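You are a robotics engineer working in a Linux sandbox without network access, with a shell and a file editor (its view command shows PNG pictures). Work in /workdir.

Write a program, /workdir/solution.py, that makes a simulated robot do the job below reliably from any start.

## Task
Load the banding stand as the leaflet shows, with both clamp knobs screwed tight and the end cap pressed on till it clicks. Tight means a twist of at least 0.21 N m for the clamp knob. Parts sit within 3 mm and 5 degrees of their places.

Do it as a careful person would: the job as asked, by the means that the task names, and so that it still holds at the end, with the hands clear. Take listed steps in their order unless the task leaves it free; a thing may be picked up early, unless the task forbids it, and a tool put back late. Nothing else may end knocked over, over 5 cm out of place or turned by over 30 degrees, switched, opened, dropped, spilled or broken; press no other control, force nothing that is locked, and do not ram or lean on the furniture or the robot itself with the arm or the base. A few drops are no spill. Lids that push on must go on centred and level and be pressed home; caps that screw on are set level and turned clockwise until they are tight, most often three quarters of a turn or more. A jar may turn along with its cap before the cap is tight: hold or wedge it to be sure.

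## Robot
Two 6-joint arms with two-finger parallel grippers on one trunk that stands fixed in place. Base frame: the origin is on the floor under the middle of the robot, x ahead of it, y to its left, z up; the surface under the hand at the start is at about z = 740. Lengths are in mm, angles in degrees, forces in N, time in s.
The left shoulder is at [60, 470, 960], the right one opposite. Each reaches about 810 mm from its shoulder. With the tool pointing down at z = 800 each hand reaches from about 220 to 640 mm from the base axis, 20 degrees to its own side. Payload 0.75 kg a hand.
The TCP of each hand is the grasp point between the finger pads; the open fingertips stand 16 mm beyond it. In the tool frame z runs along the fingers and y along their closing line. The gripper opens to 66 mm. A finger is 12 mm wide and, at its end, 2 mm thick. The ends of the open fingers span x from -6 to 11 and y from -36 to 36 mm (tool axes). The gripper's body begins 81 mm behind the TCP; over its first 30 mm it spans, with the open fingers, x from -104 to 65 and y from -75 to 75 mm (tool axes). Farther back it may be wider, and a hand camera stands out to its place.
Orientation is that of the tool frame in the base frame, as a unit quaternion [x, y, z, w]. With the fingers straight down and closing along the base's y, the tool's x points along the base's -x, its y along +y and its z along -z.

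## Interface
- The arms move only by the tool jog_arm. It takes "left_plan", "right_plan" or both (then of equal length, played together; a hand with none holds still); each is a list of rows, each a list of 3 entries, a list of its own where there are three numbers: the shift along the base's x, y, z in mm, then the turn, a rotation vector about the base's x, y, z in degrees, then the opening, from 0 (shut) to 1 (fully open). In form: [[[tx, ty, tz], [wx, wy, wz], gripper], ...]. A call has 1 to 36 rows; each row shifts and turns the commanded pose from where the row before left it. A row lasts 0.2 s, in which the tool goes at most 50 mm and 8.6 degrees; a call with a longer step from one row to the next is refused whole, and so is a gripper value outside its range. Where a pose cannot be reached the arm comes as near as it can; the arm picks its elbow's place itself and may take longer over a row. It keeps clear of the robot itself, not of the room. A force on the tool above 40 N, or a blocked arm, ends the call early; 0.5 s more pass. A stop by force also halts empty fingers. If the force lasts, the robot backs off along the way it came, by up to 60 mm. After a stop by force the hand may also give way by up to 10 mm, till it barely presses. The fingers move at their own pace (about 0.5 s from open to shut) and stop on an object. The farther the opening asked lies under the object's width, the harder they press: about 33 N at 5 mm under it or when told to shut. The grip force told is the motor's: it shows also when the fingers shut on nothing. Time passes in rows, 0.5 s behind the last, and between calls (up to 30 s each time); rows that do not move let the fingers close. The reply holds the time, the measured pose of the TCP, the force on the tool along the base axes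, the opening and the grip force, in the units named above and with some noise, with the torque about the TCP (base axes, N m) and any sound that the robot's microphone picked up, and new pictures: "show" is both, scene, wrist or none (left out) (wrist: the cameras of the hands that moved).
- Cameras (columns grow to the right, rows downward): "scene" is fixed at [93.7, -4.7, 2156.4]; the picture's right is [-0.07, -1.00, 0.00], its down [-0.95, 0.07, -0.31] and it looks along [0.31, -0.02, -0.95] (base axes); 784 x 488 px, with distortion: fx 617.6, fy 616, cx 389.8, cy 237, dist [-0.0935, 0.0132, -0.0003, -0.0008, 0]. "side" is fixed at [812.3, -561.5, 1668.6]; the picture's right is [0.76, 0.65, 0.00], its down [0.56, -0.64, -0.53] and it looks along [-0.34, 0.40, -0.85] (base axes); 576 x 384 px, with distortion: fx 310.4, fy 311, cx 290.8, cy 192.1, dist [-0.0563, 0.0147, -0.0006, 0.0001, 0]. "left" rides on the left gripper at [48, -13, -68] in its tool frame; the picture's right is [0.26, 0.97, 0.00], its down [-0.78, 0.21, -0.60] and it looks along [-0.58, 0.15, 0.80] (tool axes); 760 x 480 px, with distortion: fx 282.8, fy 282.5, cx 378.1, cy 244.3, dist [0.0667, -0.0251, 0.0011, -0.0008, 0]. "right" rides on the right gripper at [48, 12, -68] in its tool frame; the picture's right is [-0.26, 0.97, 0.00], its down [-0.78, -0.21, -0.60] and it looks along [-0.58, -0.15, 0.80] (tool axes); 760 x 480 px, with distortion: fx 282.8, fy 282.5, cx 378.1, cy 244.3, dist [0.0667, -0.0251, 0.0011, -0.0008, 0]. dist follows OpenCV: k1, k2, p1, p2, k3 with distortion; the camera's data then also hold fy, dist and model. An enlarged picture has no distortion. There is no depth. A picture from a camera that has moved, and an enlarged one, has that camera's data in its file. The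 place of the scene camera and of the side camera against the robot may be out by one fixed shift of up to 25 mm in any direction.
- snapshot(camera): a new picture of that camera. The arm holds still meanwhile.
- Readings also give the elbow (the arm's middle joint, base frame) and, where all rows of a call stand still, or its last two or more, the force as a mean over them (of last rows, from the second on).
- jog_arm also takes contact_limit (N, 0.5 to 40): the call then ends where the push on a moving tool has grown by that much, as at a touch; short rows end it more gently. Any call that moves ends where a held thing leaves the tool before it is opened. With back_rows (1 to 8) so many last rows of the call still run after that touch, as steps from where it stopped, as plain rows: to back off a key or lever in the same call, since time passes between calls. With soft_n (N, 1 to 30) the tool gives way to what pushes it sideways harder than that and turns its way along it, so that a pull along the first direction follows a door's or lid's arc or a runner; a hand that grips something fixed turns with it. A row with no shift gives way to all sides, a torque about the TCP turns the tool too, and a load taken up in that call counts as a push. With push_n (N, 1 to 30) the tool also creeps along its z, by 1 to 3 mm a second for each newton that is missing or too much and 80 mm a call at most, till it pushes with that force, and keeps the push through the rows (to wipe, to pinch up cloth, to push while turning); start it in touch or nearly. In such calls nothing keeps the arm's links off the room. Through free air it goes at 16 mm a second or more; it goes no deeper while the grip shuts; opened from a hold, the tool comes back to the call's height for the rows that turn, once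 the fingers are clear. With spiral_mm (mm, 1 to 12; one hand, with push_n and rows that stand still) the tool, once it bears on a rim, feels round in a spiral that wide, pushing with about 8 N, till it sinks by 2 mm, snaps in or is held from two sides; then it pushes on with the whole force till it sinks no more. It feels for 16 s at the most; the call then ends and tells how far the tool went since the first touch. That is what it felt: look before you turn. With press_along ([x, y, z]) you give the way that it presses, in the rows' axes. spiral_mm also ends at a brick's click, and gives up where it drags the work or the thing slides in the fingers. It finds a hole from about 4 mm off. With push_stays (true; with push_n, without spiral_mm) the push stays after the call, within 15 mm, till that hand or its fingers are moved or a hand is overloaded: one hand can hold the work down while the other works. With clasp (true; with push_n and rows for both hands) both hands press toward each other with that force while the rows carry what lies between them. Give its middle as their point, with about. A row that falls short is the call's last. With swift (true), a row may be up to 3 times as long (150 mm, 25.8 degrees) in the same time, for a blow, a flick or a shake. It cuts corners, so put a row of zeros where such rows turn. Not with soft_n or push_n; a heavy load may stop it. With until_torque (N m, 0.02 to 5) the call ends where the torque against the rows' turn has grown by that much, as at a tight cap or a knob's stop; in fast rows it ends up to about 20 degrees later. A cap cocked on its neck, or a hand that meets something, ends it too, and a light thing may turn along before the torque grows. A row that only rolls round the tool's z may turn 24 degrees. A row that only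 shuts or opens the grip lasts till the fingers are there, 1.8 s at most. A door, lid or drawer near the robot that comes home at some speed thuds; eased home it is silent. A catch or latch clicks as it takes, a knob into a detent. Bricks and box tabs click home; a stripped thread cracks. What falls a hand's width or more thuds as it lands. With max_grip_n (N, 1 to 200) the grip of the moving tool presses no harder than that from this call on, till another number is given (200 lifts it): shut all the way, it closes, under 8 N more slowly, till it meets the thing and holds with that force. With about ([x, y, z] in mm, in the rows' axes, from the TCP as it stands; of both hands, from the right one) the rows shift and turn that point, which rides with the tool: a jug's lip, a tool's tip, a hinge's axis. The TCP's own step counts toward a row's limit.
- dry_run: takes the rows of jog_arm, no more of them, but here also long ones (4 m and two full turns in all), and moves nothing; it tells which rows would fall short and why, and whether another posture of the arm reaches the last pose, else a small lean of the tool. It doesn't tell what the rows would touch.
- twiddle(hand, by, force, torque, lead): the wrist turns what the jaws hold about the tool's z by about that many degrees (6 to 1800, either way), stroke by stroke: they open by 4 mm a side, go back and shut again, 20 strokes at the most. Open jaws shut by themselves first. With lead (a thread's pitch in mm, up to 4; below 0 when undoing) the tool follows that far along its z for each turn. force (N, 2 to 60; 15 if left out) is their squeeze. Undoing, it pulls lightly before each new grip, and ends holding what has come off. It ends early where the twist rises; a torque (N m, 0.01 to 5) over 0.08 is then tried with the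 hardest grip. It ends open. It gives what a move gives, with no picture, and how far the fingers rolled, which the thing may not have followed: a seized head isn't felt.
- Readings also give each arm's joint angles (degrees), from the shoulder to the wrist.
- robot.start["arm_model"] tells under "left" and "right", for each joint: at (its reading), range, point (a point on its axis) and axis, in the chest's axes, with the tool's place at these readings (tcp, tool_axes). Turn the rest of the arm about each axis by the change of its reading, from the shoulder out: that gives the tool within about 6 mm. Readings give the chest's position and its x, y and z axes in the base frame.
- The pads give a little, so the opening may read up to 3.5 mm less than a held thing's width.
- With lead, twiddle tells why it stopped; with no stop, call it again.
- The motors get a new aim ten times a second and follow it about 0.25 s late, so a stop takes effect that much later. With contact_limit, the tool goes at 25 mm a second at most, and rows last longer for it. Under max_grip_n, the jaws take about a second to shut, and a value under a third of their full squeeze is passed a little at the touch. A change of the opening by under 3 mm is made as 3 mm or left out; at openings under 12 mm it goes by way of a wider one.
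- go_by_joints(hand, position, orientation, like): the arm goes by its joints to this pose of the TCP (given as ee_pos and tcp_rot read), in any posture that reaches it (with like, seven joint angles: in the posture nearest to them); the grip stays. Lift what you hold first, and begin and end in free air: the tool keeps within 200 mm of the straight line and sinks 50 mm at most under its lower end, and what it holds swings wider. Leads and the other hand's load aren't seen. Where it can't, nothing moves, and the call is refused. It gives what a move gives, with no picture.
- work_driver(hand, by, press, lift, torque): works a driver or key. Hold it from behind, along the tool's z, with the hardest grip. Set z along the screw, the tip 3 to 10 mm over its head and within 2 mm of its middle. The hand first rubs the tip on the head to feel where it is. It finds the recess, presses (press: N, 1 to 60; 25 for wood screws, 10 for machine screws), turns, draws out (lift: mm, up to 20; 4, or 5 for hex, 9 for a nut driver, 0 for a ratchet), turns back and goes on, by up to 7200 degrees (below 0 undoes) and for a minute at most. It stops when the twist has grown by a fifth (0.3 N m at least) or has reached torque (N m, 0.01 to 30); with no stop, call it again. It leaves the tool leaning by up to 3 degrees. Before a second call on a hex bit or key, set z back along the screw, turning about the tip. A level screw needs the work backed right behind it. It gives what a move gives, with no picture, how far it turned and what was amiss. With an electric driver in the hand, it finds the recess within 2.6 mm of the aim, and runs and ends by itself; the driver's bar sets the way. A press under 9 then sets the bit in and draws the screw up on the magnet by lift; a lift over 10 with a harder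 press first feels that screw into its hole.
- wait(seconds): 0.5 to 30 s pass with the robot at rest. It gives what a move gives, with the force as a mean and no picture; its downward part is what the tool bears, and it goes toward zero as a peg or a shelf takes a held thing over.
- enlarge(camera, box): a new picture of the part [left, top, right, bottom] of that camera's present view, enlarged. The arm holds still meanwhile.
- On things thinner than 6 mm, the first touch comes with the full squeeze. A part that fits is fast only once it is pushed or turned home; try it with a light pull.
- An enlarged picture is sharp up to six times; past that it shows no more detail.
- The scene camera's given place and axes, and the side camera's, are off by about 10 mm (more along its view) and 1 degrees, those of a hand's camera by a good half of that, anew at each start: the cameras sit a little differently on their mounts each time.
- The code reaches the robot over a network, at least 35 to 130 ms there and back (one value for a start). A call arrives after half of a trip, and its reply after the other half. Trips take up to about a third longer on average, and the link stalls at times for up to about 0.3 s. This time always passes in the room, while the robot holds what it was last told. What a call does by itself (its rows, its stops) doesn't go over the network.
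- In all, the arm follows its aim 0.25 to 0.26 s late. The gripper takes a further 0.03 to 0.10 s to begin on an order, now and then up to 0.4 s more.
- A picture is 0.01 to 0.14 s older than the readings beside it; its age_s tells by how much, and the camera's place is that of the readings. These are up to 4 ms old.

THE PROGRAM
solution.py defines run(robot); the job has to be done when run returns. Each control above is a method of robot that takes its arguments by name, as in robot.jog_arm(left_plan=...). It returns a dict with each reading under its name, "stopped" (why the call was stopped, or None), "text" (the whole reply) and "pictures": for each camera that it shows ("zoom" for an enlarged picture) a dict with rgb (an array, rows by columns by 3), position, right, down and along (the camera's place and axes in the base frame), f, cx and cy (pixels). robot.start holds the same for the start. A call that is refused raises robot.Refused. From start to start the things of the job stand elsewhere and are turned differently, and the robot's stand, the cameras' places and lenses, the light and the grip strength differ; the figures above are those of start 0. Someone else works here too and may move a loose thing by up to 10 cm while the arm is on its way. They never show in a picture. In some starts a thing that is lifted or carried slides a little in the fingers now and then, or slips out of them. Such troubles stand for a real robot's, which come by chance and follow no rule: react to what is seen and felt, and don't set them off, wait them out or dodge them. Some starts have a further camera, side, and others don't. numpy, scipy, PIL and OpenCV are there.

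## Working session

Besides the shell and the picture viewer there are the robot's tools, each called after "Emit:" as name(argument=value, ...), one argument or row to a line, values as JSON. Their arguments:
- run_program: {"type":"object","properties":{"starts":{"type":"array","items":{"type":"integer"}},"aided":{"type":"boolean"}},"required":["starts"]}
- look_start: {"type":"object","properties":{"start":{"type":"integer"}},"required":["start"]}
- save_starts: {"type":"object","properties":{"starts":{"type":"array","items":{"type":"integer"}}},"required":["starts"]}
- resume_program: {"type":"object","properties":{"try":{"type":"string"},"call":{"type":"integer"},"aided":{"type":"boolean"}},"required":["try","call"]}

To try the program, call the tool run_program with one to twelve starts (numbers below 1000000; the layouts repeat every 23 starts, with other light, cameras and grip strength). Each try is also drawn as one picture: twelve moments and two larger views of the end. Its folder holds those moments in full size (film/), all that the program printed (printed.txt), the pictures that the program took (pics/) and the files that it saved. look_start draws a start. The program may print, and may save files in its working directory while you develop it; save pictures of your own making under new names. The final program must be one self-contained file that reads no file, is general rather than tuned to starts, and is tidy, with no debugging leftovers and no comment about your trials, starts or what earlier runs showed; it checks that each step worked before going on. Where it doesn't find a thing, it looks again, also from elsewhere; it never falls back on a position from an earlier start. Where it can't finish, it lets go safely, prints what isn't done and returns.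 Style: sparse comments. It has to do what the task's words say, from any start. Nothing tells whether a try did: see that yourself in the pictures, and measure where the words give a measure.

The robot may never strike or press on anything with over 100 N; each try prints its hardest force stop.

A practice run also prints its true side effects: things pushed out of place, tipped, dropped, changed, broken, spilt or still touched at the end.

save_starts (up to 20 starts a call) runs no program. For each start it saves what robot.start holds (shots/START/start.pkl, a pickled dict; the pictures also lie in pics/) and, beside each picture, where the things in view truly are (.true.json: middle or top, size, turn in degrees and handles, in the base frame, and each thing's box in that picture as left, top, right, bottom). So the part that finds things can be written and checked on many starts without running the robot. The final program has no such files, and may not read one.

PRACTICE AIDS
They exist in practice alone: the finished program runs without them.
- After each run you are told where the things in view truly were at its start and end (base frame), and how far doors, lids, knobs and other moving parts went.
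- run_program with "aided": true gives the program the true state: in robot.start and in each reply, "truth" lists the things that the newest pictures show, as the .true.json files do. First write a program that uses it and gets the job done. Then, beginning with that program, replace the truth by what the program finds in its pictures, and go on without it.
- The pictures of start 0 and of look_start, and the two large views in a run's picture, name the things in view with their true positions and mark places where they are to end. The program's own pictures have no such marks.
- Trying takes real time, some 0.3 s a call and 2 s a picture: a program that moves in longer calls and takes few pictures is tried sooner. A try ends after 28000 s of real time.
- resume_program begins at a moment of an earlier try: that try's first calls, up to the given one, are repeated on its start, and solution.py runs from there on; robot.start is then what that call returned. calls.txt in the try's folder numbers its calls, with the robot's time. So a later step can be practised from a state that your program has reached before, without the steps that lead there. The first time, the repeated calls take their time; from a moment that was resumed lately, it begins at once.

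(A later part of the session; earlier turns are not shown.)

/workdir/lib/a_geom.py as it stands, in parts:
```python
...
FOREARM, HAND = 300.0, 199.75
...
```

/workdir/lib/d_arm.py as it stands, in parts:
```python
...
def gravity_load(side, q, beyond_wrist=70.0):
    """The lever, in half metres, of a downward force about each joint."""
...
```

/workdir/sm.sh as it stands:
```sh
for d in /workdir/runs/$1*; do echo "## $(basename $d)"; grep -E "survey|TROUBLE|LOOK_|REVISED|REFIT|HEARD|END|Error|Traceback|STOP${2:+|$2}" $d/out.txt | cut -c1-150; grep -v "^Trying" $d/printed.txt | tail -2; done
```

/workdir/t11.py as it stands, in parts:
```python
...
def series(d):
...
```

Emit:
run_program(
  starts=[0,1,2,3,5,6,7,8],
  aided=true,
)

```text
start 0: the program ran to its end; ended at 1272 s after 779 calls; force stops 0; side effects: none; picture: runs/019_start0/film.png
truly, at the start (base frame, mm): stand base middle [477.0, -143.0, 813.0], turned 17.0 degrees; brake disc middle [497.0, 144.0, 752.0], turned -84.0 degrees; yellow hub middle [533.0, -522.0, 760.0], turned -82.0 degrees; bundling film reel middle [561.0, 366.0, 798.0], turned -160.0 degrees; blue hub middle [487.0, 233.0, 760.0], turned -84.0 degrees; guide roller middle [586.0, 153.0, 798.0], turned -84.0 degrees; spacer sleeve middle [584.0, -265.0, 750.0], turned -166.0 degrees; green hub middle [458.0, 338.0, 764.0], turned 151.0 degrees; paper band roll middle [623.0, -537.0, 763.0], turned -103.0 degrees; keeper disc middle [519.0, -408.0, 752.0], turned 29.0 degrees; clamp knob middle [576.0, 243.0, 755.0], turned 96.0 degrees; clamp knob middle [635.0, -387.0, 755.0], turned 9.0 degrees; end cap middle [446.0, -357.0, 747.0], turned -162.0 degrees; hub board middle [565.0, -427.0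, 753.0], turned -82.0 degrees; hub board middle [532.0, 238.0, 753.0], turned -84.0 degrees
truly, at the end (base frame, mm): stand base middle [477.0, -143.0, 813.0], turned 17.0 degrees; brake disc middle [381.0, -174.0, 758.0], turned 166.0 degrees; yellow hub middle [382.0, -174.0, 774.0], turned 77.0 degrees; bundling film reel middle [381.0, -174.0, 820.0], turned 130.0 degrees; blue hub middle [382.0, -173.0, 866.0], turned -144.0 degrees; guide roller middle [477.0, -143.0, 804.0], turned -109.0 degrees; spacer sleeve middle [573.0, -114.0, 769.0], turned 22.0 degrees; green hub middle [573.0, -113.0, 800.0], turned 80.0 degrees; paper band roll middle [573.0, -114.0, 807.0], turned -53.0 degrees; keeper disc middle [573.0, -113.0, 826.0], turned 39.0 degrees; clamp knob middle [382.0, -173.0, 885.0], turned -101.0 degrees; clamp knob middle [573.0, -114.0, 837.0], turned -106.0 degrees; end cap middle [477.0, -143.0, 862.0], turned -131.0 degrees; hub board middle [532.0, 238.0, 753.0], turned -84.0 degrees; hub board middle [565.0, -427.0, 753.0], turned -82.0 degrees
Trying again: the brake disc slipped out of the fingers.
The stand is loaded, the end cap has clicked and both knobs are tight.

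start 1: the program ran to its end; ended at 1585 s after 1009 calls; force stops 2, the hardest at 50 N; side effects: none; picture: runs/019_start1/film.png
truly, at the start (base frame, mm): stand base middle [516.0, -26.0, 813.0], turned -93.0 degrees; brake disc middle [474.0, 207.0, 752.0], turned -93.0 degrees; yellow hub middle [533.0, -388.0, 760.0], turned 61.0 degrees; bundling film reel middle [640.0, 365.0, 795.0], turned -165.0 degrees; blue hub middle [479.0, 297.0, 760.0], turned -93.0 degrees; guide roller middle [564.0, 202.0, 798.0], turned -93.0 degrees; spacer sleeve middle [447.0, -214.0, 763.0], turned -78.0 degrees; green hub middle [464.0, 404.0, 764.0], turned -33.0 degrees; paper band roll middle [551.0, -253.0, 763.0], turned -150.0 degrees; keeper disc middle [433.0, -484.0, 750.0], turned 28.0 degrees; clamp knob middle [569.0, 292.0, 755.0], turned 87.0 degrees; clamp knob middle [396.0, -262.0, 753.0], turned 123.0 degrees; end cap middle [442.0, -410.0, 755.0], turned 2.0 degrees; hub board middle [488.0, -345.0, 753.0], turned -93.0 degrees
truly, at the end (base frame, mm): stand base middle [514.0, -26.0, 813.0], turned -94.0 degrees; brake disc middle [521.0, 74.0, 758.0], turned -154.0 degrees; yellow hub middle [520.0, 73.0, 774.0], turned 180.0 degrees; bundling film reel middle [520.0, 74.0, 820.0], turned 165.0 degrees; blue hub middle [520.0, 74.0, 866.0], turned -148.0 degrees; guide roller middle [513.0, -25.0, 804.0], turned -18.0 degrees; spacer sleeve middle [507.0, -125.0, 769.0], turned -27.0 degrees; green hub middle [507.0, -126.0, 800.0], turned -124.0 degrees; paper band roll middle [507.0, -126.0, 807.0], turned -131.0 degrees; keeper disc middle [507.0, -126.0, 826.0], turned 153.0 degrees; clamp knob middle [520.0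, 74.0, 885.0], turned -19.0 degrees; clamp knob middle [507.0, -126.0, 837.0], turned -157.0 degrees; end cap middle [514.0, -26.0, 862.0], turned -128.0 degrees; hub board middle [488.0, -345.0, 753.0], turned -93.0 degrees; hub board middle [524.0, 294.0, 753.0], turned -93.0 degrees
Trying again: the end cap slipped out of the fingers.
Trying again: the end cap slipped out of the fingers.
Trying again: the end cap slipped out of the fingers.
Trying again: a pose is out of reach.
Trying again: there is no room to turn the knob.
Trying again: there is no room to turn the knob.
Trying again: there is no room to turn the knob.
Trying again: there is no room to turn the knob.
Trying again: there is no room to turn the knob.
Trying again: there is no room to turn the knob.
Trying again: there is no room to turn the knob.
Trying again: there is no room to turn the knob.
Cannot finish: there is no room to turn the knob. Not done: clamp knob.

start 2: the program ran to its end; ended at 1189 s after 752 calls; force stops 0; side effects: none; picture: runs/019_start2/film.png
truly, at the start (base frame, mm): stand base middle [550.0, 31.0, 813.0], turned -85.0 degrees; brake disc middle [509.0, 260.0, 752.0], turned -69.0 degrees; yellow hub middle [537.0, -412.0, 760.0], turned 61.0 degrees; bundling film reel middle [553.0, 466.0, 798.0], turned -15.0 degrees; blue hub middle [477.0, 344.0, 760.0], turned -69.0 degrees; guide roller middle [593.0, 292.0, 798.0], turned -69.0 degrees; spacer sleeve middle [663.0, -147.0, 755.0], turned -33.0 degrees; green hub middle [422.0, 479.0, 761.0], turned -155.0 degrees; paper band roll middle [656.0, -393.0, 763.0], turned -141.0 degrees; keeper disc middle [520.0, -232.0, 752.0], turned 129.0 degrees; clamp knob middle [561.0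, 376.0, 755.0], turned 111.0 degrees; clamp knob middle [642.0, -278.0, 755.0], turned 116.0 degrees; end cap middle [475.0, -441.0, 747.0], turned -85.0 degrees; hub board middle [568.0, -289.0, 753.0], turned -85.0 degrees; hub board middle [519.0, 360.0, 753.0], turned -69.0 degrees
truly, at the end (base frame, mm): stand base middle [548.0, 30.0, 813.0], turned -85.0 degrees; brake disc middle [540.0, 130.0, 758.0], turned -132.0 degrees; yellow hub middle [540.0, 130.0, 774.0], turned -166.0 degrees; bundling film reel middle [540.0, 130.0, 820.0], turned -55.0 degrees; blue hub middle [540.0, 130.0, 866.0], turned -130.0 degrees; guide roller middle [549.0, 30.0, 804.0], turned -98.0 degrees; spacer sleeve middle [556.0, -70.0, 769.0], turned -28.0 degrees; green hub middle [556.0, -69.0, 800.0], turned 26.0 degrees; paper band roll middle [556.0, -69.0, 807.0], turned -122.0 degrees; keeper disc middle [556.0, -69.0, 826.0], turned 168.0 degrees; clamp knob middle [540.0, 130.0, 885.0], turned -28.0 degrees; clamp knob middle [556.0, -70.0, 837.0], turned 39.0 degrees; end cap middle [548.0, 30.0, 862.0], turned 79.0 degrees; hub board middle [519.0, 360.0, 753.0], turned -69.0 degrees
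Trying again: a pose is out of reach.
The stand is loaded, the end cap has clicked and both knobs are tight.

start 3: the program ran to its end; ended at 1043 s after 697 calls; force stops 11, the hardest at 51 N; side effects: none; picture: runs/019_start3/film.png
truly, at the start (base frame, mm): stand base middle [551.0, -43.0, 813.0], turned -89.0 degrees; brake disc middle [525.0, 185.0, 752.0], turned -78.0 degrees; yellow hub middle [495.0, -503.0, 760.0], turned 158.0 degrees; bundling film reel middle [560.0, 404.0, 798.0], turned -158.0 degrees; blue hub middle [506.0, 273.0, 760.0], turned -78.0 degrees; guide roller middle [613.0, 204.0, 798.0], turned -78.0 degrees; spacer sleeve middle [619.0, -353.0, 763.0], turned 96.0 degrees; green hub middle [433.0, 402.0, 762.0], turned 10.0 degrees; paper band roll middle [661.0, -498.0, 760.0], turned -170.0 degrees; keeper disc middle [482.0, -381.0, 752.0], turned -60.0 degrees; clamp knob middle [443.0, 322.0, 753.0], turned -174.0 degrees; clamp knob middle [512.0, -236.0, 752.0], turned 23.0 degrees; end cap middle [577.0, -331.0, 755.0], turned 79.0 degrees; hub board middle [565.0, -373.0, 753.0], turned -89.0 degrees
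truly, at the end (base frame, mm): stand base middle [550.0, -43.0, 813.0], turned -89.0 degrees; brake disc middle [548.0, 57.0, 758.0], turned 170.0 degrees; yellow hub middle [548.0, 57.0, 774.0], turned 25.0 degrees; bundling film reel middle [548.0, 57.0, 820.0], turned 145.0 degrees; blue hub middle [547.0, 57.0, 866.0], turned -128.0 degrees; guide roller middle [551.0, -42.0, 804.0], turned -173.0 degrees; spacer sleeve middle [553.0, -143.0, 769.0], turned 109.0 degrees; green hub middle [552.0, -144.0, 800.0], turned 0.0 degrees; paper band roll middle [552.0, -144.0, 807.0], turned -104.0 degrees; keeper disc middle [552.0, -143.0, 826.0], turned -81.0 degrees; clamp knob middle [443.0, 322.0, 752.0], turned -174.0 degrees; clamp knob middle [512.0, -236.0, 752.0], turned 23.0 degrees; end cap middle [681.0, 120.0, 749.0], turned 114.0 degrees; hub board middle [565.0, -373.0, 753.0], turned -89.0 degrees; hub board middle [550.0, 283.0, 753.0], turned -78.0 degrees
Trying again: the yellow hub slipped out of the fingers.
Trying again: the yellow hub slipped out of the fingers.
Trying again: the end cap does not go onto its post.
Trying again: the end cap slipped out of the fingers.
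Trying again: the end cap slipped out of the fingers.
Trying again: no way to grasp the end cap.
Trying again: no way to grasp the end cap.
Trying again: no way to grasp the end cap.
Trying again: no way to grasp the end cap.
Trying again: no way to grasp the end cap.
Cannot finish: no way to grasp the end cap. Not done: end cap, clamp knob, clamp knob.

start 5: the program ran to its end; ended at 1497 s after 942 calls; force stops 0; side effects: none; picture: runs/019_start5/film.png
truly, at the start (base frame, mm): stand base middle [554.0, -129.0, 813.0], turned -87.0 degrees; brake disc middle [503.0, 100.0, 752.0], turned -88.0 degrees; yellow hub middle [456.0, -583.0, 752.0], turned -117.0 degrees; bundling film reel middle [595.0, 348.0, 794.0], turned 69.0 degrees; blue hub middle [500.0, 190.0, 760.0], turned -88.0 degrees; guide roller middle [593.0, 104.0, 798.0], turned -88.0 degrees; spacer sleeve middle [536.0, -380.0, 763.0], turned 52.0 degrees; green hub middle [497.0, 280.0, 764.0], turned -88.0 degrees; paper band roll middle [589.0, -594.0, 760.0], turned -161.0 degrees; keeper disc middle [469.0, -478.0, 749.0], turned -69.0 degrees; clamp knob middle [419.0, 334.0, 747.0], turned 175.0 degrees; clamp knob middle [626.0, -399.0, 755.0], turned -105.0 degrees; end cap middle [665.0, -507.0, 755.0], turned 75.0 degrees; hub board middle [572.0, -448.0, 753.0], turned -85.0 degrees; hub board middle [545.0, 192.0, 753.0], turned -88.0 degrees
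truly, at the end (base frame, mm): stand base middle [550.0, -129.0, 813.0], turned -88.0 degrees; brake disc middle [546.0, -29.0, 758.0], turned -126.0 degrees; yellow hub middle [546.0, -30.0, 774.0], turned -156.0 degrees; bundling film reel middle [546.0, -29.0, 820.0], turned -51.0 degrees; blue hub middle [546.0, -30.0, 866.0], turned 170.0 degrees; guide roller middle [550.0, -130.0, 804.0], turned -144.0 degrees; spacer sleeve middle [554.0, -230.0, 769.0], turned 53.0 degrees; green hub middle [554.0, -230.0, 800.0], turned -149.0 degrees; paper band roll middle [554.0, -230.0, 807.0], turned -71.0 degrees; keeper disc middle [554.0, -229.0, 826.0], turned -41.0 degrees; clamp knob middle [546.0, -29.0, 885.0], turned -48.0 degrees; clamp knob middle [554.0, -229.0, 837.0], turned 149.0 degrees; end cap middle [550.0, -129.0, 862.0], turned -4.0 degrees; hub board middle [572.0, -448.0, 753.0], turned -85.0 degrees
Trying again: the keeper disc is not where it was.
Trying again: the keeper disc is not where it was.
Trying again: the keeper disc is not where it was.
Trying again: the end cap is not where it was.
Trying again: the end cap does not go onto its post.
Trying again: a pose is out of reach.
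The stand is loaded, the end cap has clicked and both knobs are tight.

start 6: the program ran to its end; ended at 1856 s after 1101 calls; force stops 0; side effects: none; picture: runs/019_start6/film.png
truly, at the start (base frame, mm): stand base middle [521.0, -177.0, 813.0], turned -168.0 degrees; brake disc middle [504.0, 124.0, 752.0], turned -94.0 degrees; yellow hub middle [521.0, -577.0, 760.0], turned 65.0 degrees; bundling film reel middle [628.0, 296.0, 798.0], turned 95.0 degrees; blue hub middle [510.0, 213.0, 760.0], turned -94.0 degrees; guide roller middle [594.0, 118.0, 798.0], turned -94.0 degrees; spacer sleeve middle [507.0, -351.0, 763.0], turned 108.0 degrees; green hub middle [483.0, 296.0, 764.0], turned 89.0 degrees; paper band roll middle [493.0, -458.0, 761.0], turned -43.0 degrees; keeper disc middle [624.0, -404.0, 752.0], turned -112.0 degrees; clamp knob middle [600.0, 207.0, 755.0], turned 86.0 degrees; clamp knob middle [628.0, -309.0, 752.0], turned -6.0 degrees; end cap middle [582.0, -325.0, 755.0], turned -111.0 degrees; hub board middle [555.0, 210.0, 753.0], turned -94.0 degrees; hub board middle [591.0, -450.0, 753.0], turned -87.0 degrees
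truly, at the end (base frame, mm): stand base middle [521.0, -177.0, 813.0], turned -168.0 degrees; brake disc middle [619.0, -156.0, 758.0], turned -175.0 degrees; yellow hub middle [618.0, -156.0, 774.0], turned 57.0 degrees; bundling film reel middle [618.0, -155.0, 820.0], turned 2.0 degrees; blue hub middle [618.0, -156.0, 866.0], turned -177.0 degrees; guide roller middle [521.0, -177.0, 804.0], turned -155.0 degrees; spacer sleeve middle [423.0, -199.0, 769.0], turned 162.0 degrees; green hub middle [423.0, -198.0, 800.0], turned 8.0 degrees; paper band roll middle [423.0, -198.0, 807.0], turned 17.0 degrees; keeper disc middle [423.0, -198.0, 826.0], turned -100.0 degrees; clamp knob middle [423.0, -199.0, 837.0], turned 106.0 degrees; clamp knob middle [618.0, -156.0, 889.0], turned 47.0 degrees; end cap middle [521.0, -177.0, 862.0], turned -113.0 degrees
Trying again: the green hub slipped out of the fingers.
Trying again: a pose is out of reach.
Trying again: the clamp knob is not where it was let go.
Trying again: the clamp knob is not where it was.
Trying again: no way to grasp the clamp knob.
Trying again: no way to grasp the clamp knob.
Trying again: no way to grasp the clamp knob.
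Trying again: the clamp knob is not where it was.
Trying again: the clamp knob has slid too far in the fingers.
Trying again: there is no room to turn the knob.
Trying again: there is no room to turn the knob.
Trying again: there is no room to turn the knob.
Trying again: there is no room to turn the knob.
Trying again: there is no room to turn the knob.
Trying again: there is no room to turn the knob.
Cannot finish: there is no room to turn the knob. Not done: clamp knob.

start 7: the program ran to its end; ended at 1173 s after 728 calls; force stops 0; side effects: none; picture: runs/019_start7/film.png
truly, at the start (base frame, mm): stand base middle [532.0, -124.0, 813.0], turned -83.0 degrees; brake disc middle [466.0, 129.0, 752.0], turned -74.0 degrees; yellow hub middle [491.0, -587.0, 759.0], turned 62.0 degrees; bundling film reel middle [502.0, 327.0, 798.0], turned -74.0 degrees; blue hub middle [441.0, 215.0, 760.0], turned -74.0 degrees; guide roller middle [552.0, 154.0, 798.0], turned -74.0 degrees; spacer sleeve middle [461.0, -347.0, 763.0], turned -114.0 degrees; green hub middle [404.0, 320.0, 764.0], turned -139.0 degrees; paper band roll middle [633.0, -544.0, 763.0], turned -80.0 degrees; keeper disc middle [476.0, -417.0, 752.0], turned -161.0 degrees; clamp knob middle [527.0, 241.0, 755.0], turned 106.0 degrees; clamp knob middle [536.0, -336.0, 755.0], turned -130.0 degrees; end cap middle [628.0, -329.0, 755.0], turned 48.0 degrees; hub board middle [559.0, -443.0, 753.0], turned -83.0 degrees; hub board middle [484.0, 228.0, 753.0], turned -74.0 degrees
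truly, at the end (base frame, mm): stand base middle [529.0, -123.0, 813.0], turned -83.0 degrees; brake disc middle [516.0, -24.0, 758.0], turned 179.0 degrees; yellow hub middle [517.0, -24.0, 774.0], turned 175.0 degrees; bundling film reel middle [517.0, -23.0, 820.0], turned -3.0 degrees; blue hub middle [517.0, -24.0, 866.0], turned -173.0 degrees; guide roller middle [529.0, -123.0, 804.0], turned -119.0 degrees; spacer sleeve middle [541.0, -222.0, 769.0], turned 167.0 degrees; green hub middle [542.0, -222.0, 800.0], turned 131.0 degrees; paper band roll middle [542.0, -222.0, 807.0], turned -60.0 degrees; keeper disc middle [542.0, -223.0, 826.0], turned 160.0 degrees; clamp knob middle [517.0, -24.0, 885.0], turned -94.0 degrees; clamp knob middle [542.0, -222.0, 837.0], turned 74.0 degrees; end cap middle [529.0, -123.0, 862.0], turned 9.0 degrees; hub board middle [484.0, 228.0, 753.0], turned -74.0 degrees; hub board middle [558.0, -443.0, 753.0], turned -83.0 degrees
The stand is loaded, the end cap has clicked and both knobs are tight.

start 8: the program ran to its end; ended at 442 s after 225 calls; force stops 0; side effects: none; picture: runs/019_start8/film.png
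truly, at the start (base frame, mm): stand base middle [482.0, -96.0, 813.0], turned 9.0 degrees; brake disc middle [485.0, 180.0, 752.0], turned -91.0 degrees; yellow hub middle [477.0, -491.0, 760.0], turned -177.0 degrees; bundling film reel middle [577.0, 359.0, 798.0], turned -91.0 degrees; blue hub middle [486.0, 270.0, 760.0], turned -91.0 degrees; guide roller middle [575.0, 179.0, 798.0], turned -91.0 degrees; spacer sleeve middle [634.0, -409.0, 750.0], turned 89.0 degrees; green hub middle [462.0, 409.0, 762.0], turned -146.0 degrees; paper band roll middle [562.0, -514.0, 763.0], turned -22.0 degrees; keeper disc middle [429.0, -356.0, 752.0], turned -36.0 degrees; clamp knob middle [640.0, 399.0, 747.0], turned 101.0 degrees; clamp knob middle [548.0, -357.0, 755.0], turned -22.0 degrees; end cap middle [639.0, -367.0, 747.0], turned -56.0 degrees; hub board middle [519.0, -385.0, 753.0], turned -91.0 degrees; hub board middle [531.0, 269.0, 753.0], turned -91.0 degrees
truly, at the end (base frame, mm): stand base middle [482.0, -96.0, 813.0], turned 9.0 degrees; brake disc middle [485.0, 180.0, 752.0], turned -91.0 degrees; yellow hub middle [477.0, -491.0, 760.0], turned -177.0 degrees; bundling film reel middle [577.0, 359.0, 798.0], turned -91.0 degrees; blue hub middle [486.0, 270.0, 760.0], turned -91.0 degrees; guide roller middle [575.0, 179.0, 798.0], turned -91.0 degrees; spacer sleeve middle [634.0, -409.0, 750.0], turned 89.0 degrees; green hub middle [462.0, 409.0, 762.0], turned -146.0 degrees; paper band roll middle [562.0, -514.0, 763.0], turned -22.0 degrees; keeper disc middle [429.0, -356.0, 752.0], turned -36.0 degrees; clamp knob middle [640.0, 399.0, 747.0], turned 101.0 degrees; clamp knob middle [548.0, -357.0, 755.0], turned -22.0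 degrees; end cap middle [639.0, -367.0, 747.0], turned -56.0 degrees; hub board middle [519.0, -385.0, 753.0], turned -91.0 degrees; hub board middle [531.0, 269.0, 753.0], turned -91.0 degrees
Trying again: no way to grasp the spacer sleeve.
Trying again: no way to grasp the spacer sleeve.
Trying again: no way to grasp the spacer sleeve.
Trying again: no way to grasp the spacer sleeve.
Trying again: no way to grasp the spacer sleeve.
Trying again: no way to grasp the spacer sleeve.
Trying again: no way to grasp the spacer sleeve.
Trying again: no way to grasp the spacer sleeve.
Cannot finish: no way to grasp the spacer sleeve. Not done: spacer sleeve, brake disc, green hub, yellow hub, paper roll, film reel, guide roller, keeper disc, blue hub, end cap, clamp knob, clamp knob.
```

```bash
cd /workdir; bash sm.sh 019 | grep -v -E "^(Cannot|The stand|$)" | cut -c1-110 | awk '{k=$0; sub(/^[0-9]+ /,"",k); if (k!=p) print; p=k}' | grep -v "REVISED \[\]" | sed 's/stopped in row/row/; s/the force on the tool//' | head -120
```

```text
## 019_start0
57 survey ['spacer sleeve']
63 LOOK_FOR spacer sleeve 130 3 0.44 (array([ 587.6, -259.9,  751.5]), 90)
102 STOP row 3 (left hand): the held thing left the tool; the commanded pose is now the measured o
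102 TROUBLE the brake disc slipped out of the fingers
112 LOOK_ON_POST 3 0.92 (array([-0.3, -1.4, -0.1]), 3)
341 REFIT 4.116322033667071
345 REFIT 1.0277061105085616
374 HEARD snap
779 END t 1271.5 cpu 91
## 019_start1
57 survey []
333 STOP row 1 (right hand):  passed its limit at 45 N (the readings are from
335 STOP row 1 (right hand):  passed its limit at 50 N (the readings are from
335 TROUBLE the end cap slipped out of the fingers
344 LOOK_ON_POST 3 0.69 (array([1.1, 0.8, 4.1]), 19)
352 REFIT 1.4555711171739758
380 TROUBLE the end cap slipped out of the fingers
381 STOP row 1 (right hand): the held thing left the tool; the commanded pose is now the measured 
389 LOOK_ON_POST 3 0.71 (array([-0.9,  0.3,  1.1]), 1)
425 STOP row 1 (right hand): the held thing left the tool; the commanded pose is now the measured 
425 TROUBLE the end cap slipped out of the fingers
482 REVISED ['end cap']
487 LOOK_FOR end cap 130 2 0.29 (array([724.1, 190.1, 748.9]), 91)
491 LOOK_FOR end cap 130 2 0.24 (array([745.4, 200.3, 749.1]), 88)
495 LOOK_FOR end cap 130 2 0.3 (array([723.8, 189.9, 749. ]), 91)
502 LOOK_ON_POST 3 0.68 (array([-0.2, -0.6,  1.5]), 1)
529 HEARD snap
562 TROUBLE a pose is out of reach
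899 TROUBLE there is no room to turn the knob
954 TROUBLE there is no room to turn the knob
1008 TROUBLE there is no room to turn the knob
1009 END t 1584.8 cpu 94
## 019_start2
57 survey []
332 HEARD snap
590 TROUBLE a pose is out of reach
752 END t 1188.9 cpu 66
## 019_start3
57 survey []
148 STOP row 5 (right hand): the held thing left the tool; the commanded pose is now the measured 
148 TROUBLE the yellow hub slipped out of the fingers
157 LOOK_FOR yellow hub 230 3 0.82 (array([ 496.3, -513.6,  759.4]), 15)
163 LOOK_FOR yellow hub 130 3 0.8 (array([ 496.1, -513.4,  760.6]), 15)
173 STOP row 5 (right hand): the held thing left the tool; the commanded pose is now the measured 
173 TROUBLE the yellow hub slipped out of the fingers
182 LOOK_FOR yellow hub 230 3 0.87 (array([296.9, -55.2, 752.2]), 0)
188 LOOK_FOR yellow hub 130 3 0.81 (array([296.7, -55.2, 752.5]), 0)
362 STOP row 1 (right hand):  passed its limit at 44 N (the readings are from
363 STOP row 2 (right hand):  passed its limit at 45 N (the readings are from
364 STOP row 2 (right hand):  passed its limit at 46 N (the readings are from
365 STOP row 3 (right hand):  passed its limit at 50 N (the readings are from
392 STOP row 2 (right hand): the held thing left the tool; the commanded pose is now the measured 
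418 STOP row 1 (right hand):  passed its limit at 45 N (the readings are from
419 STOP row 2 (right hand):  passed its limit at 45 N (the readings are from
420 STOP row 3 (right hand):  passed its limit at 48 N (the readings are from
421 STOP row 3 (right hand):  passed its limit at 51 N (the readings are from
450 REFIT 1.812245448491306
472 REFIT 2.856352350283657
479 TROUBLE the end cap does not go onto its post
493 LOOK_FOR end cap 230 3 0.83 (array([334.5, -78.4, 747.6]), 180)
499 LOOK_FOR end cap 130 3 0.74 (array([333.8, -78.3, 747.7]), 180)
536 STOP row 1 (right hand):  passed its limit at 48 N (the readings are from
537 STOP row 2 (right hand):  passed its limit at 48 N (the readings are from
538 STOP row 3 (right hand): the held thing left the tool; the commanded pose is now the measured 
538 TROUBLE the end cap slipped out of the fingers
547 LOOK_ON_POST 3 0.72 (array([-0.5, -0.2,  1.7]), 1)
578 STOP row 1 (right hand):  passed its limit at 42 N (the readings are from
578 TROUBLE the end cap slipped out of the fingers
579 STOP row 1 (right hand): the held thing left the tool; the commanded pose is now the measured 
580 HEARD thud
635 REVISED ['end cap']
640 LOOK_FOR end cap 130 2 0.44 (array([685.9, 115.4, 749.1]), 90)
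640 TROUBLE no way to grasp the end cap
696 TROUBLE no way to grasp the end cap
697 END t 1043.1 cpu 92
## 019_start5
57 survey []
253 TROUBLE the keeper disc is not where it was
260 LOOK_FOR keeper disc 230 3 0.9 (array([ 462.6, -482.5,  750.4]), 10)
266 LOOK_FOR keeper disc 130 3 0.89 (array([ 462.8, -482. ,  750.7]), 10)
270 TROUBLE the keeper disc is not where it was
277 LOOK_FOR keeper disc 230 3 0.89 (array([ 462.5, -482.3,  750.6]), 10)
283 LOOK_FOR keeper disc 130 3 0.83 (array([ 462.7, -482.1,  750.9]), 11)
287 TROUBLE the keeper disc is not where it was
385 TROUBLE the end cap is not where it was
392 LOOK_FOR end cap 230 3 0.79 (array([ 658.4, -513.7,  752.4]), 176)
398 LOOK_FOR end cap 130 3 0.65 (array([ 658. , -513.2,  755.1]), 180)
408 REFIT 1.7855074169036083
471 TROUBLE the end cap does not go onto its post
487 LOOK_FOR end cap 230 3 0.73 (array([325.9, -89.7, 747.5]), 180)
493 LOOK_FOR end cap 130 3 0.74 (array([326.4, -89.5, 747.8]), 180)
536 HEARD snap
570 TROUBLE a pose is out of reach
942 END t 1497.3 cpu 109
## 019_start6
57 survey []
127 STOP row 5 (left hand): the held thing left the tool; the commanded pose is now the measured o
127 TROUBLE the green hub slipped out of the fingers
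136 LOOK_FOR green hub 230 3 0.74 (array([484.5, 298.4, 764.1]), 0)
142 LOOK_FOR green hub 130 3 0.72 (array([484.7, 298.6, 764.2]), 0)
383 HEARD snap
405 TROUBLE a pose is out of reach
409 TROUBLE the clamp knob is not where it was let go
416 LOOK_ON_POST 3 0.48 (array([10.3,  7.7, -0.1]), 6)
420 TROUBLE the clamp knob is not where it was
475 REVISED ['clamp knob']
481 LOOK_FOR clamp knob 130 3 0.36 (array([ 438.5, -166.3,  769.7]), 89)
487 LOOK_FOR clamp knob 130 3 0.44 (array([ 626.2, -125. ,  769.7]), 91)
487 TROUBLE no way to grasp the clamp knob
542 REVISED ['clamp knob']
548 LOOK_FOR clamp knob 130 3 0.32 (array([ 440.3, -181.4,  769.7]), 89)
554 LOOK_FOR clamp knob 130 3 0.32 (array([ 604.9, -146.7,  761.4]), 180)
560 LOOK_FOR clamp knob 130 3 0.36 (array([ 545.2, -166.8,  769.7]), 90)
723 LOOK_ON_POST 3 0.04 (array([-5.4, -2.2, -0.8]), 1)
794 TROUBLE the clamp knob is not where it was
801 LOOK_ON_POST 3 0.45 (array([-4.7,  2.8,  2.5]), 11)
809 REFIT None
809 TROUBLE the clamp knob has slid too far in the fingers
823 LOOK_FOR clamp knob 230 3 0.84 (array([326. , -90.4, 747.4]), 0)
```

```bash
cd /workdir && cat > sl.sh <<'E'
awk -v a=$2 -v b=$3 '$1>=a && $1<=b' /workdir/runs/$1/out.txt | grep -v -E "CHECKPOINT${4:+|$4}" | sed 's/  */ /g; s/\[ /[/g; s/ \]/]/g; s/stopped in row/row/; s/the force on the tool//' | cut -c1-${5:-125}
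E
bash sl.sh 019_start1 310 336 "confirm  |home"; echo; bash sl.sh 019_start3 338 367 "confirm  |home"; grep -h -B3 "HEARD snap" runs/019_start{0,2,5,6,7}/out.txt | grep -E "press|snap" | sed 's/  */ /g'
```

```text
310 confirm end cap 0.66 [0. 0. 0.] [-0.1 0.1 0.1]
311 confirm tip 0.89 [-0. 0.1 0.2] [0. -0. 0.]
315 lower 0.0 [0.3 0.5 3.9] [-4.6 -3.1 5.2] 16.7
315 entry [0.5 0.7 -0.1]
316 lower 0.0 [0.8 1.4 5.9] [-1.8 -1.9 6.2] 16.7
316 entry [1.2 1.8 -1.2]
317 viewpoint [0. 0. 0.] 1.29
319 confirm end cap 0.54 [0.9 -0.1 -0.3] [-0.1 6.8 0.1]
320 confirm tip 0.89 [0. 0.2 0.3] [0. -0. 0.]
325 lower 0.0 [0.3 0.3 0.3] [0.2 0.3 1.2] 16.7
325 entry [-0.1 0.3 -3.7]
326 lower 0.0 [0.5 0.4 1.] [-0.9 -0.9 8.3] 16.7
327 press 4 [-0.1 -0.3 0.4] [-0.1 0. -0.2] [0.7 2.1 10.3] 16.7
328 press 8 [-0.8 -1. 0.4] [-1. -0.4 0.3] [3.6 4.3 12.3] 16.7
329 press 12 [-1.2 -0.9 0.1] [-2. -1.3 1.1] [5.6 7.7 13.2] 16.7
330 press 16 [-2.5 -2.6 -2.6] [-3.6 -1.7 2.] [6.9 8.5 17.7] 16.7
331 press 20 [-3.3 -3.5 -2.4] [-5.1 -2.3 2.9] [9.8 13.1 19.1] 16.7
332 press 24 [-4.4 -4.5 -2.9] [-6.3 -2.7 3.5] [15.3 16.5 25.2] 16.7
333 STOP row 1 (right hand):  passed its limit at 45 N (the readings are from
333 press 28 [-4.6 -5.1 -1.9] [-6.9 -3.1 3.6] [-0.4 -0.8 1.7] 16.7
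334 press 32 [-7.4 -6.2 -1.9] [-8.7 -3.2 4.2] [15.8 16.4 21.8] 16.7
335 STOP row 1 (right hand):  passed its limit at 50 N (the readings are from
335 TROUBLE the end cap slipped out of the fingers

339 confirm end cap 0.77 [0.2 0.2 -0.2] [-0. -0. 0.]
341 confirm end cap 0.77 [0.2 -0.4 0.1] [0. 0. -0.]
342 close_in [0.6 0.2 2.2] [-2.7 -0.2 1.6]
343 close_in [1.5 -0. 1.4] [0.6 0.3 1.]
344 width 17.1 18
346 confirm end cap 0.75 [0.4 -0.1 -0.3] [0. 0.2 -0.]
346 viewpoint [0. 0. 0.] 1.28
348 confirm end cap 0.74 [0.3 0. -0.] [-0.1 0.4 0.]
349 confirm tip 0.86 [0.5 0.4 0.3] [0. -0. -0.]
353 lower 0.0 [0.8 0.5 2.6] [0.1 -0.3 5.2] 16.9
353 entry [0.9 0.9 -1.4]
354 lower 0.0 [0.4 0.4 0.7] [-2. -1.3 3.1] 16.9
354 entry [0.4 0.7 -6.3]
355 lower 0.0 [0.6 0.7 0.9] [0.2 0.8 4.4] 16.9
356 press 4 [0.5 0.3 0.3] [0.1 -0.1 0.] [0.1 -0.1 10.4] 16.9
357 press 8 [-0.7 -0.5 0.2] [0.1 -0.2 -0.1] [3.2 2.6 11.5] 16.9
358 press 12 [-1.2 -1.2 -0.6] [0.1 -0.1 -0.1] [11.1 10.4 15.5] 17.1
359 press 16 [-2.9 -2.8 -4.1] [-0.3 0.2 -0.] [12.4 11.1 18.4] 16.9
360 press 20 [-3. -3. -4.3] [-0.4 0.2 -0.1] [19.1 15.3 22.6] 16.8
361 press 24 [-3.3 -3.3 -4.5] [-0.5 0.3 -0.] [18.1 15. 26.6] 16.8
362 STOP row 1 (right hand):  passed its limit at 44 N (the readings are from
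362 press 28 [-3.8 -3.2 -3.8] [-0.6 0.2 0.] [-2.4 -3.5 3.2] 16.7
363 STOP row 2 (right hand):  passed its limit at 45 N (the readings are from
363 press 32 [-5. -4.1 -4.] [-0.8 0.4 0.2] [-0.6 0.7 4.1] 16.7
364 STOP row 2 (right hand):  passed its limit at 46 N (the readings are from
364 press 36 [-5.4 -4.4 -3.8] [-0.9 0.5 0.2] [-1.6 -1. 0.7] 16.7
365 STOP row 3 (right hand):  passed its limit at 50 N (the readings are from
365 press 40 [-6.5 -5.7 -3.2] [-0.9 1. 0.] [-1.2 0.6 0.] 16.7
371 press 8 [ 0.3 -0.1 0.1] [ 0.1 0.2 -0.1] [ 1.7 1.6 12.4] 16.9
372 press 12 [ 0.2 -0.3 0.1] [ 0. 0.2 -0.2] [ 5.4 3.3 15.3] 16.9
373 press 16 [ 0.3 -0.5 0. ] [-0.1 0.1 -0.2] [ 6.4 4.5 17.3] 16.9
374 HEARD snap
330 press 4 [-0.3 -0.5 1. ] [-0.2 0.1 0.5] [ 0.1 -0.3 10.6] 16.7
331 press 8 [-0.9 -0.7 0.9] [-0.9 -0.1 0.6] [ 6.8 6.7 12.3] 16.7
332 HEARD snap
535 press 4 [-1. 0.4 0.4] [ 0.5 0.7 -0.3] [ 2.5 0.3 12. ] 16.8
536 HEARD snap
381 press 4 [-0.4 0.6 1. ] [ 0.2 -0.3 0.1] [ 4.1 2.3 11.7] 16.6
382 press 8 [-0.8 0.5 0.9] [ 0.4 -0.2 -0.1] [ 0.4 -0.7 14.1] 16.6
383 HEARD snap
311 press 4 [-0.4 0.5 0.7] [ 0.4 -0. -0.3] [ 3.7 1.5 10.1] 16.8
312 press 8 [-0.5 0.1 0.6] [ 0.4 -0.1 -0.4] [ 7.3 3.7 13.4] 16.8
313 press 12 [-0.3 -0.1 0.6] [ 0.2 -0.2 -0.4] [ 9. 6.4 15.9] 16.8
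314 HEARD snap
```

```bash
cd /workdir && python - <<'E'
from t11 import *
for d,a,b in (('019_start1',325,332),('019_start3',354,361),('019_start0',368,374),('019_start7',309,314)):
    print(d)
    for s,L in series(d).items():
        L=[x for x in L if x and a<=x[0]<=b]
        if L: print('q',L[0][1].round(), 'lever',gravity_load(s,L[0][1],HAND)/2)
        for x in L: print(x[0],x[2]-L[0][2],-(x[3]))
E
```

```text
019_start1
q [ 41.  43.  64.  15.  42. -26.] lever [ 0.    0.64  0.39 -0.03  0.1   0.  ]
325 [0. 0. 0. 0. 0. 0.] [-0.04  0.71  0.47 -0.08  0.09 -0.04]
326 [-0.11  0.14 -0.21  0.32  0.33 -0.08] [-0.02  5.05  2.76 -0.17  0.46  0.04]
327 [-0.06  0.62  0.21 -0.53  0.83  0.05] [-0.58  6.81  4.58 -0.55  1.38 -0.06]
328 [-0.23  1.25  0.61 -0.42  1.38 -0.04] [-0.33  8.49  6.43 -0.55  2.32  0.01]
329 [-0.33  1.71  1.09 -0.72  2.16  0.18] [-0.97  9.39  7.77 -0.76  3.05 -0.03]
330 [-0.29  2.09  1.55 -0.92  2.13  0.1 ] [-0.79 12.35  9.86 -0.82  3.72 -0.01]
331 [-0.37  2.74  2.22 -0.94  2.5   0.05] [-1.54 13.74 11.83 -1.11  4.83 -0.1 ]
332 [-0.31  3.33  2.32 -1.41  3.34 -0.12] [-0.63 18.03 15.71 -1.07  6.46 -0.15]
019_start3
q [40. 51. 47.  2. 56.  0.] lever [ 0.    0.65  0.38 -0.01  0.09  0.  ]
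354 [0. 0. 0. 0. 0. 0.] [-0.21  1.75  0.58 -0.02 -0.24  0.02]
355 [ 0.   -0.7   0.2   0.05  0.17 -0.22] [-0.32  2.91  1.81 -0.11  0.48  0.01]
356 [ 0.04  0.63  0.06 -0.04  1.04 -0.07] [ 0.08  6.88  4.07 -0.03  0.98  0.01]
357 [-0.06  1.61 -0.27  0.21  1.97 -0.37] [ 0.06  7.99  5.49 -0.05  1.88  0.01]
358 [ 0.05  1.78  0.8  -0.09  2.06 -0.04] [-0.44 11.4   9.44 -0.14  4.1   0.06]
359 [ 0.02  2.26  0.93  0.03  2.52 -0.05] [-0.23 13.52 11.   -0.08  4.69  0.06]
360 [-0.01  2.76  1.92  0.13  2.96 -0.2 ] [ 0.57 16.9  14.39  0.07  6.43  0.03]
361 [ 0.04  3.32  2.33 -0.06  3.41 -0.08] [ 0.28 19.62 15.9  -0.02  6.81  0.05]
019_start0
q [37. 31. 81.  1. 55. -3.] lever [ 0.    0.53  0.32 -0.    0.04  0.  ]
368 [0. 0. 0. 0. 0. 0.] [-0.23  1.44  0.99 -0.04  0.15  0.01]
369 [-0.04 -0.14  0.27  0.19 -0.38 -0.04] [0.2  0.79 0.65 0.08 0.11 0.01]
370 [ 0.02  0.41  0.29 -0.    0.78  0.11] [ 0.37  4.88  3.68  0.02  0.99 -0.04]
371 [-0.01  0.79  0.85  0.08  0.73 -0.07] [-0.13  6.89  4.82 -0.02  1.12  0.03]
372 [-0.05  1.34  1.03  0.27  1.17 -0.21] [0.3  8.87 7.08 0.1  2.12 0.06]
373 [-0.04  1.76  1.43  0.25  1.45 -0.08] [0.11 9.98 8.11 0.03 2.42 0.07]
374 [-0.02  2.06  1.83  0.05  1.68 -0.11] [-0.08 10.76  9.53 -0.14  3.22 -0.  ]
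019_start7
q [35. 40. 67.  3. 55. -5.] lever [ 0.    0.59  0.35 -0.01  0.06  0.  ]
309 [0. 0. 0. 0. 0. 0.] [ 0.22  0.76  0.41  0.13 -0.02  0.04]
310 [-0.06  0.27 -0.43  0.1   0.41 -0.19] [ 0.61  1.71  1.55  0.08  0.52 -0.02]
311 [ 0.03  0.47  0.38 -0.03  0.58 -0.  ] [0.53 6.16 4.51 0.13 1.27 0.05]
312 [ 0.03  1.16  0.37  0.05  1.39 -0.14] [0.75 8.45 6.83 0.07 2.28 0.02]
313 [-0.03  1.49  1.13 -0.31  1.39 -0.09] [ 0.1  10.21  8.56 -0.2   3.02 -0.03]
314 [-0.12  2.14  0.95 -0.09  2.39 -0.49] [ 0.57 10.35  9.94  0.01  4.09 -0.02]
```

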